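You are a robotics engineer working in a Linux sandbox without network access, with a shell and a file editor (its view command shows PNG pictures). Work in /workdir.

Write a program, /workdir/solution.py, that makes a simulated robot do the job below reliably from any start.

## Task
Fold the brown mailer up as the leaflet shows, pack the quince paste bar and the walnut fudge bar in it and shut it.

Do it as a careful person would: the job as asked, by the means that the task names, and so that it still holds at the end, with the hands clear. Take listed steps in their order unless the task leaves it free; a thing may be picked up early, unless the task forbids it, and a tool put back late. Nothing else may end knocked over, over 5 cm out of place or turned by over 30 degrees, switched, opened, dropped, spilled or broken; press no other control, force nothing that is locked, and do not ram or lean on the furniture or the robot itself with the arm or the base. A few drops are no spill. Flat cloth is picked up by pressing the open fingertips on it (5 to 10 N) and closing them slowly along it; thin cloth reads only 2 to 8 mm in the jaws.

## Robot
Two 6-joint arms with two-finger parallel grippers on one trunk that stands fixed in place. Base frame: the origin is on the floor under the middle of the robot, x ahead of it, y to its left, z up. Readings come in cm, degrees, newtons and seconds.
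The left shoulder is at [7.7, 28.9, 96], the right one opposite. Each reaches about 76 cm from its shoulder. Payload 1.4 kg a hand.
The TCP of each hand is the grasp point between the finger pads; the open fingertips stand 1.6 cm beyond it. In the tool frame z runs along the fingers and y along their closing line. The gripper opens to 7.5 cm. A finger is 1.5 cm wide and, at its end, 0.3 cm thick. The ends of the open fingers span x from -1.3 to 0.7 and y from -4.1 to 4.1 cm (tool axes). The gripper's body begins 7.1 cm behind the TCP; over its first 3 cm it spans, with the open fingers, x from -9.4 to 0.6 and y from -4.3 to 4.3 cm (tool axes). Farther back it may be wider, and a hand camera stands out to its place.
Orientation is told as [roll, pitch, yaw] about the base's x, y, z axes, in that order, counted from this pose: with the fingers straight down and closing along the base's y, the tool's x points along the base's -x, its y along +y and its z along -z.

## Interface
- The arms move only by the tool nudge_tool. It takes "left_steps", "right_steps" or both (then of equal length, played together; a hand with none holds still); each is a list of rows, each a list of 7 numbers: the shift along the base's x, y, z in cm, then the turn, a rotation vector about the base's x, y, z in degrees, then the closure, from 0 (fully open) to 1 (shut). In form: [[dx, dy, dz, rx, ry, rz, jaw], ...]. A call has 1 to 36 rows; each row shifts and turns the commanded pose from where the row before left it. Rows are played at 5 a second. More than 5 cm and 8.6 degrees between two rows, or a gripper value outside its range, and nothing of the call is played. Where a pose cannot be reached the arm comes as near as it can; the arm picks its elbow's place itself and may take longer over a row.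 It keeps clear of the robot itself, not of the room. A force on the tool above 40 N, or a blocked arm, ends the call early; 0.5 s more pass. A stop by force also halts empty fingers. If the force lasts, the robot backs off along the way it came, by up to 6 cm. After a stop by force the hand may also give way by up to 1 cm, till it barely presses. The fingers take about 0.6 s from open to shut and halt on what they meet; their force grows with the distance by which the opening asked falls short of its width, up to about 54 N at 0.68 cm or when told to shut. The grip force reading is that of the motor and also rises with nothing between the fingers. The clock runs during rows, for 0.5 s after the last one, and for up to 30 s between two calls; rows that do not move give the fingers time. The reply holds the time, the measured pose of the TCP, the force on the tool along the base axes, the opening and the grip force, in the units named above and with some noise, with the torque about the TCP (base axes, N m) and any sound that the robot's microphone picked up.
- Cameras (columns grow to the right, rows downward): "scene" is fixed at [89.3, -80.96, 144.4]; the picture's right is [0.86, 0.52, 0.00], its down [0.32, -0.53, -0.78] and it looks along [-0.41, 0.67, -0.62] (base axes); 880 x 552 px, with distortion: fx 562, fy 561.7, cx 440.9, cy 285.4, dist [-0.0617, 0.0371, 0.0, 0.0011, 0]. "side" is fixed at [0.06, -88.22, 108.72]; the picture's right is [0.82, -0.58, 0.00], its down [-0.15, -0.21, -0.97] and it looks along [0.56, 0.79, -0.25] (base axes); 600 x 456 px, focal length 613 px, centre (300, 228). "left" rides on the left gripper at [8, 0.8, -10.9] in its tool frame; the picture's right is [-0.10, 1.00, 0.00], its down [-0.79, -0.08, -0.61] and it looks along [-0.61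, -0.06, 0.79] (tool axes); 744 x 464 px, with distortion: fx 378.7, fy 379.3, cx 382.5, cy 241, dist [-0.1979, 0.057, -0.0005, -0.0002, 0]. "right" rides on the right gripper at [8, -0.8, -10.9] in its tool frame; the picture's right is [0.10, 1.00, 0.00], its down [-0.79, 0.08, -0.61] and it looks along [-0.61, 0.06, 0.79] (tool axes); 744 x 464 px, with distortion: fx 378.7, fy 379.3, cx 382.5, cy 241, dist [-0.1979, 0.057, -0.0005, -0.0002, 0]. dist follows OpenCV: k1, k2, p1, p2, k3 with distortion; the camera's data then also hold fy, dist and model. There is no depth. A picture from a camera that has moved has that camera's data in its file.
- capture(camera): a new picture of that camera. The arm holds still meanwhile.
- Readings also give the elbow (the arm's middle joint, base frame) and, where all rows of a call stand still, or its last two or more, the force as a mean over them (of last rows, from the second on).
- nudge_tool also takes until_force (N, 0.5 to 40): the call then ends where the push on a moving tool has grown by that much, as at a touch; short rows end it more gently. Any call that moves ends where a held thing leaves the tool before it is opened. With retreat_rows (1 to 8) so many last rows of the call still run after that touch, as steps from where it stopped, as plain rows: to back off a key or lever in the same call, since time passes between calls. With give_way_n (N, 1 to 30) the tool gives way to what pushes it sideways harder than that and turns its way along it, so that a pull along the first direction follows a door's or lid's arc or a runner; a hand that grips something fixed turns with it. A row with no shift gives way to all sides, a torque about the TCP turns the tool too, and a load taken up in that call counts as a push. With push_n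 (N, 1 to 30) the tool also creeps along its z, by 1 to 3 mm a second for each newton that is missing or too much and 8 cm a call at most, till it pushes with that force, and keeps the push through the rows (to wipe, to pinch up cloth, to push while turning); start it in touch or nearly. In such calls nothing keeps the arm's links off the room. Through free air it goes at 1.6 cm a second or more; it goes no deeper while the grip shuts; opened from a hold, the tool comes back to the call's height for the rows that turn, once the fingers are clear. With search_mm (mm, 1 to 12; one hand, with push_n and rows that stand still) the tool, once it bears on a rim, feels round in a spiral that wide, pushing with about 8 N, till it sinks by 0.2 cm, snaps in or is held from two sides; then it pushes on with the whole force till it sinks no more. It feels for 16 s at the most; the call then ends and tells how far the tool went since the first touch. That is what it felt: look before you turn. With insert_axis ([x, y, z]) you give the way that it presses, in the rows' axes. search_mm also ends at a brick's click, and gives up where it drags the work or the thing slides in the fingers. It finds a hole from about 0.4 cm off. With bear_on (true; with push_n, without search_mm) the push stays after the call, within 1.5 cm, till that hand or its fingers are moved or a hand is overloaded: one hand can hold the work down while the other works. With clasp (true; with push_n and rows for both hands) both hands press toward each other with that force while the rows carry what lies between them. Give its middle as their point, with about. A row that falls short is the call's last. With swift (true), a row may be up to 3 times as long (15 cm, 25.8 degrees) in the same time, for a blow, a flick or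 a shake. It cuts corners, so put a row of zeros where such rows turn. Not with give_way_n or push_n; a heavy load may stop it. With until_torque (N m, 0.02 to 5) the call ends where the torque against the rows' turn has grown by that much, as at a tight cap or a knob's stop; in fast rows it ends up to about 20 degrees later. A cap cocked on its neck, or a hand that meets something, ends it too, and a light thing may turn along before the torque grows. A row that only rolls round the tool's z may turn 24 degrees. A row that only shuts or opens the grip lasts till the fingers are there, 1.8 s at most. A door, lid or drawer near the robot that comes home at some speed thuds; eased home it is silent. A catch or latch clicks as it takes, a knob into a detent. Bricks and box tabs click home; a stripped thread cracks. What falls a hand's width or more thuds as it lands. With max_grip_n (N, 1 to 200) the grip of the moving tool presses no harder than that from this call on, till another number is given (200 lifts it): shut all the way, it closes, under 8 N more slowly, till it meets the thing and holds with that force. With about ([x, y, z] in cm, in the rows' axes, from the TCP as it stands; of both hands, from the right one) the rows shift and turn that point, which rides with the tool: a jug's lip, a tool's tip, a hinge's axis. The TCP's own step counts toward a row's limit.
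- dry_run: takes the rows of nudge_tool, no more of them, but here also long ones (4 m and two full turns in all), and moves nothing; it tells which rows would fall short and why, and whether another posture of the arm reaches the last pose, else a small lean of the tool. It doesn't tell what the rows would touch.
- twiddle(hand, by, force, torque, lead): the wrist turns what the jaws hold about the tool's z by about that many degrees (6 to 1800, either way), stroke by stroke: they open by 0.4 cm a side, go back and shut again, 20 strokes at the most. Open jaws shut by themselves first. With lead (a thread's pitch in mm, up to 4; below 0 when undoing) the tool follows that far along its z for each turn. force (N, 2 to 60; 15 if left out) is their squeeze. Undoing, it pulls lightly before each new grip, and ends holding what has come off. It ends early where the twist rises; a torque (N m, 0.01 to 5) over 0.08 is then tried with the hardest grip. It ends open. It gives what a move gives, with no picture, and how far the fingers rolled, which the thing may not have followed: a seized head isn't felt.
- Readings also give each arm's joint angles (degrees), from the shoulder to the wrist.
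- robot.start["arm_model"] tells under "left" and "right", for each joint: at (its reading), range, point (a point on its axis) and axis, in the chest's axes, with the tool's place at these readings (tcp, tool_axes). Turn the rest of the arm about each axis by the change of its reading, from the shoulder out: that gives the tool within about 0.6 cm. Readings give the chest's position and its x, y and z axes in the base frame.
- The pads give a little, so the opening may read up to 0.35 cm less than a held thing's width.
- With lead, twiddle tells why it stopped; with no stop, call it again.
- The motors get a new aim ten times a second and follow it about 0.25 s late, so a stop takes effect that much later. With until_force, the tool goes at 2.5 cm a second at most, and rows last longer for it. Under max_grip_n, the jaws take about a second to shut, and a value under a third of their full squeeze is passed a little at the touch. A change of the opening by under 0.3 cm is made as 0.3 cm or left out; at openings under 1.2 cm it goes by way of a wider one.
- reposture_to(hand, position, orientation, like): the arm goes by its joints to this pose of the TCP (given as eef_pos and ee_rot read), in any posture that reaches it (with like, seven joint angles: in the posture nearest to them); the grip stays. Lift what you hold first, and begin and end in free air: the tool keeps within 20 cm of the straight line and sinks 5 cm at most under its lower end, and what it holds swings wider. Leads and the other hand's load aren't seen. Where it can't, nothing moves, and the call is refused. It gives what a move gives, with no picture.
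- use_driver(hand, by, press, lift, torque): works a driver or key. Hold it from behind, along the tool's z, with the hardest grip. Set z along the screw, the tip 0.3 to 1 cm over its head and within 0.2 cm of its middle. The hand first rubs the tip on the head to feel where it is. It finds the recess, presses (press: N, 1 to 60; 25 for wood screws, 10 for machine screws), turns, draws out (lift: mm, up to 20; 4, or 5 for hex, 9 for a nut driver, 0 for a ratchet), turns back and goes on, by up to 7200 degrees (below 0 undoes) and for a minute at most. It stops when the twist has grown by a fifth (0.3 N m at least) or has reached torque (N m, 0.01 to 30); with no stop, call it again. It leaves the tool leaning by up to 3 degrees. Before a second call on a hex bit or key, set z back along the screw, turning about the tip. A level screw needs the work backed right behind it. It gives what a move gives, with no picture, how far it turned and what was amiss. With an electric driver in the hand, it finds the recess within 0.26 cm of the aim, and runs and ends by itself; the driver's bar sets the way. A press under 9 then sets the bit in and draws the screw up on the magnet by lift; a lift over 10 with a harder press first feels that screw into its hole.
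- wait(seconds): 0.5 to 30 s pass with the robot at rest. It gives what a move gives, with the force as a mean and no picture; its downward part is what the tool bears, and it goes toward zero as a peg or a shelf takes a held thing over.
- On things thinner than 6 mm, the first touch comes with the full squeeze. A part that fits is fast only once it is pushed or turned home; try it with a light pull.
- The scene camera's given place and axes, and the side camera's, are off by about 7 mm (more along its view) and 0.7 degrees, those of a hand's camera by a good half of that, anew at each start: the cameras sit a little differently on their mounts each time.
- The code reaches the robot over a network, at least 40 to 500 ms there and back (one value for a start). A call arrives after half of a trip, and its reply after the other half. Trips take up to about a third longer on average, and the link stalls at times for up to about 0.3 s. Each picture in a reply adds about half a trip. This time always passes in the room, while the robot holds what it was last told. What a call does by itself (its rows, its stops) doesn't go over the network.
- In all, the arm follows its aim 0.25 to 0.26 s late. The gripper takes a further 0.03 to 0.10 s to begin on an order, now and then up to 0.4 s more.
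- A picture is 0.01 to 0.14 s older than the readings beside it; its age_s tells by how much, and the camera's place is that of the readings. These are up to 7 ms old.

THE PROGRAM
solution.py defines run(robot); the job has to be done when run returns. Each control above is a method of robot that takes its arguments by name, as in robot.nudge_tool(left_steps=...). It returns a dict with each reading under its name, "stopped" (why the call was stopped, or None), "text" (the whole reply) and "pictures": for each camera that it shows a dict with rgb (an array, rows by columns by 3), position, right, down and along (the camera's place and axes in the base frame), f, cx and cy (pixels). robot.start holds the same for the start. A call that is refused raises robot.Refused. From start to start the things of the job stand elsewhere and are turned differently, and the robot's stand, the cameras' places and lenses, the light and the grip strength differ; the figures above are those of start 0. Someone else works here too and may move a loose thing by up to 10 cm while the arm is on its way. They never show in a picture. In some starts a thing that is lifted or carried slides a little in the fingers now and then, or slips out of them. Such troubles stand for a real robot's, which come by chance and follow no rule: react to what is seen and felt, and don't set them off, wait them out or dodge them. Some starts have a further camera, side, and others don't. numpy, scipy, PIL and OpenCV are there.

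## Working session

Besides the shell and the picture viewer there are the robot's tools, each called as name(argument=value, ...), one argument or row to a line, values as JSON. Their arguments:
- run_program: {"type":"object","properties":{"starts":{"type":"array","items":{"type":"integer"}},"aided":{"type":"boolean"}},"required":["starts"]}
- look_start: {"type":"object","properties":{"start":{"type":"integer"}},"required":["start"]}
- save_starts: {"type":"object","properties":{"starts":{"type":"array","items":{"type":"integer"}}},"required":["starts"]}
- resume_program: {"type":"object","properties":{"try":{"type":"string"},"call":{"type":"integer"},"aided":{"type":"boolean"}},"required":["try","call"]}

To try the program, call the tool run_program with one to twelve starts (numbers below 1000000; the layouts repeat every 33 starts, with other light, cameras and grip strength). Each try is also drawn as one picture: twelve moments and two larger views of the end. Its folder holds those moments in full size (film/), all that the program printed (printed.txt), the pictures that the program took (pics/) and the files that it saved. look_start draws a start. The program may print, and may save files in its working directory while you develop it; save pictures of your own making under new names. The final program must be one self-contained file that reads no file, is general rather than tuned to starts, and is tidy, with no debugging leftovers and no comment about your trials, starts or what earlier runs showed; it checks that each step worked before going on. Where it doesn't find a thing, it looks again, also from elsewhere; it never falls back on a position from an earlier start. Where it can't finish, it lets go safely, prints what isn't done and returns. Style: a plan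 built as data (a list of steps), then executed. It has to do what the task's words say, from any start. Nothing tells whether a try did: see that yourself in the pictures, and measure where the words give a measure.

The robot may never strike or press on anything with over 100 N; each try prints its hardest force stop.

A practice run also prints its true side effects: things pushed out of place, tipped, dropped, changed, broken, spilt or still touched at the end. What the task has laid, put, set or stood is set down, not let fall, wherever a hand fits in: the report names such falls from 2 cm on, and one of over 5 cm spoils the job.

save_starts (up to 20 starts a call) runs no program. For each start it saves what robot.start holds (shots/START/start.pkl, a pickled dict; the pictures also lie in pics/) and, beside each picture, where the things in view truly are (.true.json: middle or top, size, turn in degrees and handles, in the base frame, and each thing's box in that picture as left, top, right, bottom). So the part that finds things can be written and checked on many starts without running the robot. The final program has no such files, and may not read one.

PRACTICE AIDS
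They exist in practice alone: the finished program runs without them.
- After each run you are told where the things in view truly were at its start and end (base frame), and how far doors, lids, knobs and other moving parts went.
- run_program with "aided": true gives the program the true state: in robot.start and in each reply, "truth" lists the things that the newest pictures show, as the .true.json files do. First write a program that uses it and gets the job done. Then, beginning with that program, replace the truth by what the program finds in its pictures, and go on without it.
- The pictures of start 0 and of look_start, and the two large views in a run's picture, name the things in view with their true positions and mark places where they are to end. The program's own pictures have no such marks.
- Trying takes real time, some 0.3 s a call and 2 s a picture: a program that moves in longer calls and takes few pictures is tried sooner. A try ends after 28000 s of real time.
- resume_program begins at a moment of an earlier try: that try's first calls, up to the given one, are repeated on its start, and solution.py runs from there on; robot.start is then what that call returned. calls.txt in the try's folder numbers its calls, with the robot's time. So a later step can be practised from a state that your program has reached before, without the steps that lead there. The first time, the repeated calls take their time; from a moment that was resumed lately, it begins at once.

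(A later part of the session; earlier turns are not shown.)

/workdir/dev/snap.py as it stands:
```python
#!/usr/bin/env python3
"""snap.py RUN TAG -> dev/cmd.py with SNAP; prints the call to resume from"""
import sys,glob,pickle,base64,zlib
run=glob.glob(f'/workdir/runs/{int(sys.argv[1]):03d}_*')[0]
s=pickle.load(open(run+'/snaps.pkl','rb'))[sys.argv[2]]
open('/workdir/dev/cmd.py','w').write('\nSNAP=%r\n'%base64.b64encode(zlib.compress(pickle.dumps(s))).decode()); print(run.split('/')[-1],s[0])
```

```bash
cd /workdir; ls; ls src dev; wc -l src/*.py
```

```text
__pycache__
dev
pics
runs
shots
solution.py
src
start0
view
dev:
avg.npy
bars0.py
clr.py
cmd.py
dry.py
e1.py
e10.py
e11.py
e12.py
e2.py
e3.py
e4.py
e5.py
e6.py
e7.py
e8.py
e9.py
fit0.py
fit1.py
fit2.py
fitk.py
fr.py
geo.py
go.sh
h.py
lib0.py
lid_v3.txt
mk.sh
mont.py
off.py
poses.pkl
rect.py
rect2.py
res.py
show.py
snap.py
summ.py
t1.py
t2.py
templ.py
tops.py
two.py

src:
10_base.py
20_mailer.py
30_arm.py
40_sight.py
50_body.py
60_skills.py
65_bars.py
70_lid.py
   79 src/10_base.py
   79 src/20_mailer.py
  132 src/30_arm.py
  249 src/40_sight.py
  140 src/50_body.py
  341 src/60_skills.py
   56 src/65_bars.py
  125 src/70_lid.py
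 1201 total
```

```bash
cd /workdir; cat src/70_lid.py; cat dev/e12.py; cat dev/h.py; cat dev/go.sh
```

```text
# ---------------------------------------------------------------- shutting the lid

def pinching(body, hand, name, angles, point, lean):
    """The aim at which a hand pinches a flap of the lid, leaning to its own side within that flap's plane."""
    place = body.panel(name, angles)
    out, up = place[:3, 0] * SIDE[hand], place[:3, 1]
    along, across = -sin(lean) * out - cos(lean) * up, cos(lean) * out - sin(lean) * up
    return Aim(carry(place, point), np.stack([across, np.cross(along, across), along], 1), 1)


def withdrawn(aim, distance):
    return aim.moved(-distance * aim.axes[:, 2])


def crease_tuck(body, hand, angle=96, press=7):
    """Pinch the tuck flap of the standing lid and bend it forward, pressing down so that the box stays put."""
    def grip(now, lid, press=0.0, jaw=1):
        aim = pinching(body, hand, "tuck flap", {"tuck flap": now, "lid": lid}, spot("tuck flap", 1.6, 0), 50)
        return replace(aim, jaw=jaw, force=-press * UP)

    now, lid = body.belief.angle("tuck flap"), body.belief.angle("lid")
    first = grip(now, lid, jaw=0.4)
    body.travel({hand: withdrawn(first, 5).moved(body.way(SIDE[hand] * 10, 0, 0))})
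    body.move({hand: [withdrawn(first, 5), first]}, pace=1.5)
    body.move({hand: grip(now, lid)}, rest=4, max_grip_n=20)
    body.move({hand: [grip(step, -10, press) for step in np.linspace(now, angle, 8)]}, pace=0.5, rest=12)
    body.move({hand: [grip(angle - 20, -8, press / 2), grip(angle - 40, -8), grip(angle - 40, -8, jaw=0.6)]},
              pace=0.5, rest=2)
    body.move({hand: withdrawn(body.arms[hand].aim, 7)})
    body.belief.guess("tuck flap", 55, 8)


def wing_spot(hand, reach, height, depth=0.0):
    """A point of the flat blank on a wing: from its hinge outward, and from the lid's hinge onward."""
    return vec(SIDE[hand] * (8.22 + reach), 11.76 + height, BOARD / 2 - depth)


def crease_wings(body, angle=85):
    """Pinch both wings of the standing lid and swing them forward together, so that their twists cancel."""
    def grip(hand, now, lid, jaw=1):
        name = f"{hand} wing"
        return replace(pinching(body, hand, name, {name: now, "lid": lid}, wing_spot(hand, 2.8, 6.4), 50), jaw=jaw)

    lid = body.belief.angle("lid")
    firsts = {hand: grip(hand, body.belief.angle(f"{hand} wing"), lid, 0.5) for hand in HANDS}
    body.travel({hand: withdrawn(aim, 7) for hand, aim in firsts.items()})
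    body.move(firsts, pace=1.5)
    body.move({hand: replace(aim, jaw=1) for hand, aim in firsts.items()}, rest=4, max_grip_n=20)
    steps = list(zip(np.linspace(0, angle, 7)[1:], np.linspace(lid, 0, 7)[1:]))
    body.move({hand: [grip(hand, *step) for step in steps] for hand in HANDS}, pace=0.5, rest=15)
    body.move({hand: [grip(hand, angle - 15, 0), grip(hand, angle - 33, 0), grip(hand, angle - 33, 0, 0.7)]
               for hand in HANDS}, pace=0.5, rest=2)
    body.move({hand: withdrawn(arm.aim, 7) for hand, arm in body.arms.items()})
    for hand in HANDS:
        body.belief.guess(f"{hand} wing", 47, 8)


def enter_wings(body):
    """Each hand holds a wing in with one finger and pushes the lid down with the other, till the wings are inside.

    The fingers slide toward the lid's hinge all the while: their drag keeps the box from sliding.
    """
    def fork(hand, now, lid, height, press):
        name, out = f"{hand} wing", body.way(SIDE[hand], 0, 0)
        tool = leaning(50, out, -out)
        tool = turn(tool[:, 2] * -32 * SIDE[hand]) @ tool
        angles = {name: now, "lid": lid}
        push = pressing(body, name, angles, wing_spot(hand, 3.3, height, 0.5), tool)
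        force = push.force * np.interp(now, (50, 100), (0, 1)) + body.panel("lid", angles)[:3, :3] @ (0, -press, press / 2)
        return replace(push, jaw=1 - 4 / FULL_OPENING, at=pad(tool, body.way(0, -1, 0), 4), force=force)

    start = body.belief.angle("lid")
    firsts = {hand: fork(hand, body.belief.angle(f"{hand} wing") - 20, start, 8.7, 0) for hand in HANDS}
    body.travel({hand: aim.moved(body.way(SIDE[hand] * 6, 0, 0)) for hand, aim in firsts.items()})
    body.move(firsts)
    path = [(55, start, 8.7, 0), (70, start + 2, 8.7, 0), (85, start + 5, 8.6, 0.5), (100, 0, 8.4, 1.5), (103, 8, 8.1, 2),
            (103, 16, 7.8, 2), (103, 24, 7.5, 2), (103, 32, 7.2, 2), (100, 41, 6.9, 2), (97, 50, 6.7, 2), (95, 55, 6.9, 2)]
    body.trace({hand: [fork(hand, *step) for step in path] for hand in HANDS}, pace=0.4, rest=4)
    body.picture('scene')
    ease_off(body, {hand: body.way(SIDE[hand] * 7, 0, 4) for hand in HANDS})
    body.belief.guess("lid", 42, 10)
    for hand in HANDS:
        body.belief.guess(f"{hand} wing", 86, 15)


def back_box(body, hand):
    """Set a finger against the middle of the back wall, nudging the box a little to be sure of the touch."""
    out, back = body.way(SIDE[hand], 0, 0), body.way(0, 1, 0)
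    touch = Aim(body.at(0, 6.1, 4.6), turn(body.way(-8, 0, 0)) @ leaning(45, out, -out), 1)
    body.travel({hand: touch.moved(14 * out + 2.5 * back + 5 * UP)})
    body.move({hand: [touch.moved(2 * out + 2.5 * back + 3 * UP), touch.moved(2 * back)]})
    body.move({hand: touch}, pace=0.4, rest=2)


def tuck_in(body, hand, opening=3.7):
    """With one finger on the tuck flap and one on the lid, steer the flap inside the front wall and shut the lid."""
    out, backer = body.way(SIDE[hand], 0, 0), body.arms[OTHER[hand]]
    backing = replace(backer.aim, point=backer.tip())

    def tool_for(lid):
        return turn(body.way(max(lid - 34, 8), 0, 0)) @ leaning(18, out, out)

    def fork(now, lid):
        push = pressing(body, "tuck flap", {"tuck flap": now, "lid": lid}, spot("tuck flap", 3.3, 0, 0.35), tool_for(lid))
        return replace(push, jaw=1 - opening / FULL_OPENING, at=pad(push.axes, body.way(0, -1, 0), opening),
                       force=push.force * np.interp(now, (55, 105), (0, 1)))

    def cap(lid, push, opening=6.5):
        place, tool = body.panel("lid", {"lid": lid}), tool_for(min(lid, 70))
        return Aim(carry(place, spot("lid", 8.2, 0, 0.35)), tool, 1 - opening / FULL_OPENING, push * place[:3, 2],
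                   pad(tool, UP, opening))

    first = fork(body.belief.angle("tuck flap") - 15, body.belief.angle("lid"))
    body.travel({hand: withdrawn(first, 4)})
    body.move({hand: first}, pace=1.5)
    path = [(70, 45), (85, 47), (100, 50), (112, 51), (112, 52), (112, 58), (111, 64), (109, 70), (109, 70)]
    forks = [fork(*step) for step in path]
    body.trace({hand: forks, backer.name: [backing.moved(0, -0.7 * level(aim.force)) for aim in forks]}, rest=1)
    body.picture('scene')
    body.move({hand: [cap(71, 2, opening), cap(72, 2)], backer.name: [backing, backing.moved(body.way(0, 1, 0))]}, pace=0.5)
    body.move({hand: [cap(80, 3), cap(90, 4), cap(92, 10)]}, pace=0.5, rest=25)
    body.picture('scene')
    ease_off(body, {hand: 8 * UP, backer.name: -8 * backing.axes[:, 2]})

def run(robot):
    s,b=boot(robot); verbose(b,s); b.look()
    if 'DRY' in globals(): b.belief.guess('tuck flap',55,1)
    enter_wings(b); b.look(); s.mark('wings')
    if b.belief.angle('lid')<28: return
    back_box(b,'left'); b.look(); s.mark('backed'); tuck_in(b,'right'); b.look(); b.wait(10); b.look(); s.mark('shut')

import pickle
np.set_printoptions(precision=2, suppress=True, linewidth=200)
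SHORT={'brown mailer ':'','left ':'L','right ':'R','front ':'f','back ':'b','inner wall':'in','outer wall':'out','wall top':'top','lid wing':'wing','tuck flap':'tuck'}
class Spy:
    """wraps the robot: keeps truth, call count, and saves the body's state after each call for resumes"""
    def __init__(s,robot):
        s.robot=robot; s.start=robot.start; s.T={}; s.n=0; s.r=robot.start; s.take(robot.start); s.body=None; s.snaps={}; s.pics=[]
    def take(s,r):
        s.seen=[]
        for t in r.get('truth') or []: s.T[t['name']]=t; s.seen.append(t['name'])
        if 'time' in r and 'left_eef_pos' in r: s.r=r
    def __getattr__(s,name):
        def f(**kw):
            r=getattr(s.robot,name)(**kw); s.n+=1; s.take(r)
            extra={k:v for k,v in r.items() if not k.startswith(('left_','right_','chest','left joints','right joints')) and k not in('stopped','text','time','truth','pictures','stops so far','taken')}
            if extra or r.get('stopped'): print('  EXTRA',s.n,extra,r.get('stopped'))
            return r
        return f
    def ang(s,*keys):
        o=[]
        for k in sorted(s.T):
            t=s.T[k]
            if 'now' in t and 'mailer' in k:
                fresh=k in s.seen
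                for a,b in SHORT.items(): k=k.replace(a,b)
                if (any(q in k for q in keys) if keys else abs(t['now'])>=1.5): o.append('%s=%.0f%s'%(k,t['now'],'' if fresh else '?'))
        return ' '.join(o)
    def M(s):
        m=s.T.get('brown mailer')
        return 'M(%.1f,%.1f,%.1f y%.0f t%.0f)'%(*m['centre'],m['yaw'],m['tilt']) if m else ''
    def mark(s,tag):
        b=s.body; keep={k:v for k,v in vars(b).items() if k!='robot'}
        s.snaps[tag]=(s.n,pickle.dumps(plain(keep))); pickle.dump(s.snaps,open('snaps.pkl','wb')); print('MARK',tag,s.n,'t%.0f'%s.r['time'])
def plain(keep):
    out={}
    for k,v in keep.items():
        if k=='arms': out[k]={h:{q:(vars(w) if q=='aim' else w) for q,w in vars(a).items()} for h,a in v.items()}
        elif k=='belief': out[k]=(v.state,v.doubt)
        elif isinstance(v,(int,float,str,list,tuple,dict,set,np.ndarray,type(None))): out[k]=v
    return out
def boot(robot,cls=None):
    s=Spy(robot); b=(cls or Body)(s); s.body=b
    if 'SNAP' in globals():
        import base64,zlib
        s.n,blob=pickle.loads(zlib.decompress(base64.b64decode(SNAP))); d=pickle.loads(blob)
        for h,a in d.pop('arms').items():
            a['aim']=Aim(**a['aim']); vars(b.arms[h]).update(a)
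            if 'asked' not in a: b.arms[h].asked=a['goal']
        b.belief.state,b.belief.doubt=d.pop('belief'); vars(b).update(d)
    return s,b
def show(b,s,h,tag='',*keys):
    a=b.arms[h]; p=b.local(a.tip(a.aim.at))
    print(tag,h[0],'(%.1f,%.1f,%.2f)'%tuple(p),'e',(p-b.local(a.aim.point)).round(1),'F',(turn(-UP*b.belief.place[2])@a.force).round(0),s.M(),s.ang(*keys))
def look(b,cam):
    P=b.picture(cam)
    if cam in HANDS and b.arms[cam].opening>3: b.belief.see_fingertips(P)
    st,d,t=b.belief.fit(P); b.belief.accept(st,d); return sum(t.values())
def calibrate(b,s):
    m=s.T['brown mailer']; b.belief.reset(Belief.PLACE,[*m['centre'][:2],m['yaw']],[.5,.5,1])
    home={h:Aim(vec(30,-SIDE[h]*36,97),FINGERS_DOWN,0) for h in HANDS}
    b.move(home,pace=4); o=[look(b,'scene')]
    c=b.at(0,6,0); c=vec(np.clip(c[0],38,46),np.clip(c[1],-4,4),TABLE)
    for dx,dy,z,lean,tw,cam in((-4,15,14,5,0,0),(-2,12,10,40,90,0),(2,14,9,30,160,-20),(0,16,15,15,90,80),(-3,13,9,35,100,70)):
        aims={}
        for h in HANDS:
            g=-SIDE[h]; aims[h]=Aim(c+vec(dx,g*dy,z),leaning(lean,bearing(g*tw),bearing(g*(180-cam))),0)
        b.move(aims,pace=3,rest=2); o+=[look(b,h) for h in HANDS]
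    print('cal',' '.join('%d/%d'%(x[1],x[0]) for x in o),b.belief.place,s.M())
def sync(b,s):
    """belief <- truth, keeping the gauge offset found at calibration"""
    m=s.T['brown mailer']; b.belief.state[Belief.PLACE]=np.r_[m['centre'][:2],m['yaw']]+b.gauge
    for c in CREASES:
        t=s.T.get('brown mailer '+c.replace('wing','lid wing'))
        if t: b.belief.state[b.belief.index(c)]=t['now']
def verbose(b,s,*keys):
    """print the state after each move; look() syncs from truth"""
    b.keys=list(keys); move=b.move
    last={}
    def changed():
        o=[]
        for w in s.ang(' ' if False else '').split():
            k,v=w.rstrip('?').split('='); v=float(v)
            if abs(v-last.get(k,0))>=1.5: o.append('%s=%.0f'%(k,v)); last[k]=v
        m=s.T['brown mailer']; p=np.r_[m['centre'],m['yaw']/5,m['tilt']/5]
        if abs(p-last.get('M',0)).max()>.25: o.append(s.M()); last['M']=p
        return ' '.join(o)
    trace=b.trace; want=[]
    def tr(routes,*a,**k):
        want[:]=[dict(zip(routes,x)) for x in zip(*routes.values())]; trace(routes,*a,**k)
    b.trace=tr
    def mv(routes,*a,**k):
        move(routes,*a,**k); o=[]; W=want.pop(0) if want else None
        for h in routes:
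            A=b.arms[h]; p=b.local(A.tip(A.aim.at)); e=p-b.local((W[h] if W else A.aim).point); F=turn(-UP*b.belief.place[2])@A.force
            if np.linalg.norm(e)>1.2 or (A.aim.force.any() and A.aim.force[2]>-19) or np.linalg.norm(F)>6 and not A.aim.force.any():
                o.append('%s(%.1f %.1f %.1f)e(%.1f %.1f %.1f)F(%.0f %.0f %.0f)'%(h[0],*p,*e,*F))
        c=changed()
        if b.keys!=['quiet'] and (o or c): print(s.n,' '.join(o),c)
    def lk(*a,**k):
        b.picture('scene'); sync(b,s); print('look',s.M(),s.ang())
    b.move,b.look=mv,lk
def holder(b,o):
    b.travel({o:Aim(b.at(SIDE[o]*4,-5,13),in_box(o,10,24),1)}); hold_down(b,o,b.at(SIDE[o]*2,-0.3,BOARD),in_box(o,10,24))
def unhold(b,o):
    ease_off(b,{o:-12*in_box(o,10,24)[:,2]}); b.move({o:b.arms[o].aim.moved(b.way(SIDE[o]*14,0,0))},pace=3)
def Q(b,on=True): b.keys=['quiet'] if on else []
def tab(s,side='right'):
    o,p,i=[s.T.get('brown mailer %s %s'%(side,k),{'now':0})['now'] for k in('outer wall','wall top','inner wall')]
    return '%.1f %.1f %.1f tab %.2f %.2f'%(o,p,i,9.32+6.1*cos(o)+.68*cos(o+p)+6.17*cos(o+p+i),.15+6.1*sin(o)+.68*sin(o+p)+6.17*sin(o+p+i))
#!/bin/bash
# go.sh EXPERIMENT [RUN TAG | -] [dry starts]: build solution.py and dry-run it
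cd /workdir; e=$1
if [ "$2" == "-" ]; then echo > dev/cmd.py; shift 2; else python3 dev/snap.py $2 $3 || exit; shift 3; fi
dev/mk.sh src/*.py dev/h.py dev/cmd.py dev/$e.py && python3 dev/dry.py "$@"
```

resume_program(
  try="050_start22",
  call=305,
  aided=true,
)

```text
start 22: the program ran to its end; ended at 687 s after 17 calls; force stops 0; side effects: none; picture: runs/053_start22/film.png
truly, at the start (base frame, cm): brown mailer middle [42.1, -17.7, 74.1], turned 6.0 degrees; quince paste bar middle [35.1, 20.1, 74.9], turned -131.0 degrees; brown mailer inside top [42.0, -17.3, 74.3], turned 6.0 degrees; walnut fudge bar middle [43.0, -50.0, 74.8], turned -104.0 degrees; brown mailer left lid wing middle [30.0, -1.5, 74.1], turned to 0.0 degrees (shut 90.0, open 0.0); brown mailer tuck flap middle [39.6, 7.6, 74.1], turned to -0.0 degrees (shut 90.0, open 0.0); brown mailer left back ear middle [29.8, -10.3, 74.1], turned to 0.0 degrees (shut 90.0, open 0.0); brown mailer lid middle [40.4, -0.5, 74.1], turned to -0.0 degrees (shut 90.0, open 0.0); brown mailer back wall middle [41.2, -9.0, 74.1], turned to -0.0 degrees (shut 90.0, open 0.0); brown mailer left outer wall middle [29.7, -18.9, 74.1], turned to -0.0 degrees (shut 90.0, open 0.0); brown mailer left wall top middle [26.4, -19.2, 74.1], turned to -0.0 degrees (shut 90.0, open 0.0); brown mailer left inner wall middle [23.1, -19.6, 74.1], turned to -0.0 degrees (shut 90.0, open 0.0); brown mailer right lid wing middle [50.8, 0.5, 74.1], turned to 0.0 degrees (shut 90.0, open 0.0); brown mailer right back ear middle [52.7, -8.1, 74.1], turned to 0.0 degrees (shut 90.0, open 0.0); brown mailer left front ear middle [31.5, -27.3, 74.1], turned to -0.0 degrees (shut 90.0, open 0.0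); brown mailer front wall middle [42.9, -26.3, 74.1], turned to 0.0 degrees (shut 90.0, open 0.0)
truly, at the end (base frame, cm): brown mailer middle [33.7, -0.7, 74.1], turned -91.0 degrees; quince paste bar middle [35.0, -0.7, 75.2], turned 89.0 degrees; brown mailer inside top [34.1, -0.7, 74.3], turned -91.0 degrees; walnut fudge bar middle [35.7, 0.1, 77.0], turned 87.0 degrees; brown mailer right lid wing middle [37.2, -10.5, 85.7], turned to 46.4 degrees (shut 90.0, open 0.0); brown mailer left lid wing middle [37.5, 9.0, 85.7], turned to 45.9 degrees (shut 90.0, open 0.0); brown mailer left wall top middle [33.9, 8.3, 80.3], turned to 80.6 degrees (shut 90.0, open 0.0); brown mailer right wall top middle [33.6, -9.8, 80.3], turned to 81.1 degrees (shut 90.0, open 0.0); brown mailer right back ear middle [36.7, -9.8, 77.0], turned to 89.5 degrees (shut 90.0, open 0.0); brown mailer left outer wall middle [33.9, 8.6, 77.2], turned to 89.6 degrees (shut 90.0, open 0.0); brown mailer right outer wall middle [33.6, -10.1, 77.2], turned to 89.6 degrees (shut 90.0, open 0.0); brown mailer left inner wall middle [33.9, 7.9, 77.4], turned to 98.7 degrees (shut 90.0, open 0.0); brown mailer right inner wall middle [33.6, -9.4, 77.4], turned to 98.1 degrees (shut 90.0, open 0.0); brown mailer lid middle [39.0, -0.8, 85.7], turned to 1.9 degrees (shut 90.0, open 0.0); brown mailer tuck flap middle [36.4, -0.8, 92.7], turned to 53.1 degrees (shut 90.0, open 0.0); brown mailer back wall middle [39.3, -0.8, 77.2], turned to 91.2 degrees (shut 90.0, open 0.0)
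truly, parts that move: brown mailer left lid wing turns from 90 (shut) to 0 (open) degrees: 0 at the start, 0 to 57.5 on the way, 45.9 at the end; brown mailer tuck flap turns from 90 (shut) to 0 (open) degrees: -0 at the start, -0 to 97.3 on the way, 53.1 at the end; brown mailer left back ear turns from 90 (shut) to 0 (open) degrees: 0 at the start, 0 to 0 on the way, 0 at the end; brown mailer lid turns from 90 (shut) to 0 (open) degrees: -0 at the start, -11.2 to 11.4 on the way, 1.9 at the end; brown mailer back wall turns from 90 (shut) to 0 (open) degrees: -0 at the start, -0 to 91.3 on the way, 91.2 at the end; brown mailer left outer wall turns from 90 (shut) to 0 (open) degrees: -0 at the start, -0 to 89.6 on the way, 89.6 at the end; brown mailer left wall top turns from 90 (shut) to 0 (open) degrees: -0 at the start, -0 to 80.6 on the way, 80.6 at the end; brown mailer left inner wall turns from 90 (shut) to 0 (open) degrees: -0 at the start, -0 to 98.7 on the way, 98.7 at the end
look M(41.4,-0.2,74.1 y-89 t0) bwall=90 Lin=99 Lwing=46 Lout=90 Ltop=81 lid=-10 Rbear=90 Rin=98 Rwing=46 Rout=90 Rtop=81 tuck=54
307  bwall=90 Lin=99 Lwing=46 Lout=90 Ltop=81 lid=-10 Rbear=90 Rin=98 Rwing=46 Rout=90 Rtop=81 tuck=54 M(41.4,-0.2,74.1 y-89 t0)
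309 l(-10.6 4.9 15.0)e(-0.0 0.1 -0.2)F(-2 3 -0) r(10.6 5.0 15.0)e(0.0 0.2 -0.3)F(-0 3 -1) Lwing=49 lid=-6
310 l(-9.7 4.0 15.4)e(0.1 0.0 0.1)F(-1 3 -1) r(9.7 4.1 15.3)e(-0.1 0.1 -0.0)F(1 3 -1) Lwing=58 lid=-0 Rwing=57
311 l(-8.6 2.9 14.9)e(0.4 -0.3 -0.2)F(-1 4 -0) r(8.7 3.0 15.1)e(-0.3 -0.2 -0.1)F(1 3 -0) Lwing=48 lid=6 Rwing=48 M(39.5,-0.3,74.1 y-90 t0)
312 l(-8.0 2.4 14.7)e(0.1 0.0 0.0)F(-1 2 0) r(7.8 2.4 14.4)e(-0.3 0.1 -0.3)F(0 3 0) Lwing=46 lid=8 M(39.0,-0.5,74.1 y-90 t0)
313 l(-7.9 1.5 13.8)e(0.1 0.3 -0.0)F(-1 3 0) r(7.9 1.4 14.0)e(-0.1 0.2 0.1)F(1 2 -1) lid=11 Rwing=46 M(38.5,-0.6,74.1 y-91 t0)
314 l(-7.9 0.6 13.1)e(0.1 0.3 0.2)F(-0 3 0) r(7.9 0.6 13.1)e(-0.0 0.2 0.2)F(0 2 -0) fwall=89 M(37.5,-0.7,74.1 y-91 t0)
315 l(-7.9 -0.2 12.1)e(0.1 0.3 0.3)F(-1 3 0) r(8.0 -0.1 12.0)e(0.0 0.3 0.2)F(1 1 -0) M(36.4,-0.7,74.1 y-90 t0)
316 l(-7.9 -0.7 10.9)e(0.1 0.3 0.3)F(-0 2 1) r(8.0 -0.6 11.1)e(-0.0 0.4 0.5)F(0 2 2) lid=9 M(35.5,-0.8,74.1 y-90 t0)
317 l(-8.2 -1.4 9.3)e(-0.0 0.0 0.0)F(0 1 2) r(8.1 -1.2 9.4)e(-0.1 0.2 0.1)F(-0 1 2) lid=7 M(34.4,-0.7,74.1 y-89 t0)
318 l(-8.6 -1.8 7.8)e(-0.2 -0.2 -0.3)F(0 1 1) r(8.5 -1.5 8.0)e(0.2 0.1 0.0)F(-0 1 2) lid=3 M(33.9,-0.7,74.1 y-90 t0)
319 l(-8.5 -2.0 7.1)e(-0.1 -0.1 -0.4)F(-1 1 0) r(8.5 -1.8 7.5)e(0.1 0.1 -0.0)F(0 1 2) 
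look M(33.7,-0.7,74.1 y-91 t0) bwall=91 fwall=89? Lin=99 Lwing=46 Lout=90 Ltop=81 lid=2 Rbear=90 Rin=98 Rwing=46 Rout=90 Rtop=81 tuck=53
MARK wings 322 t687
```

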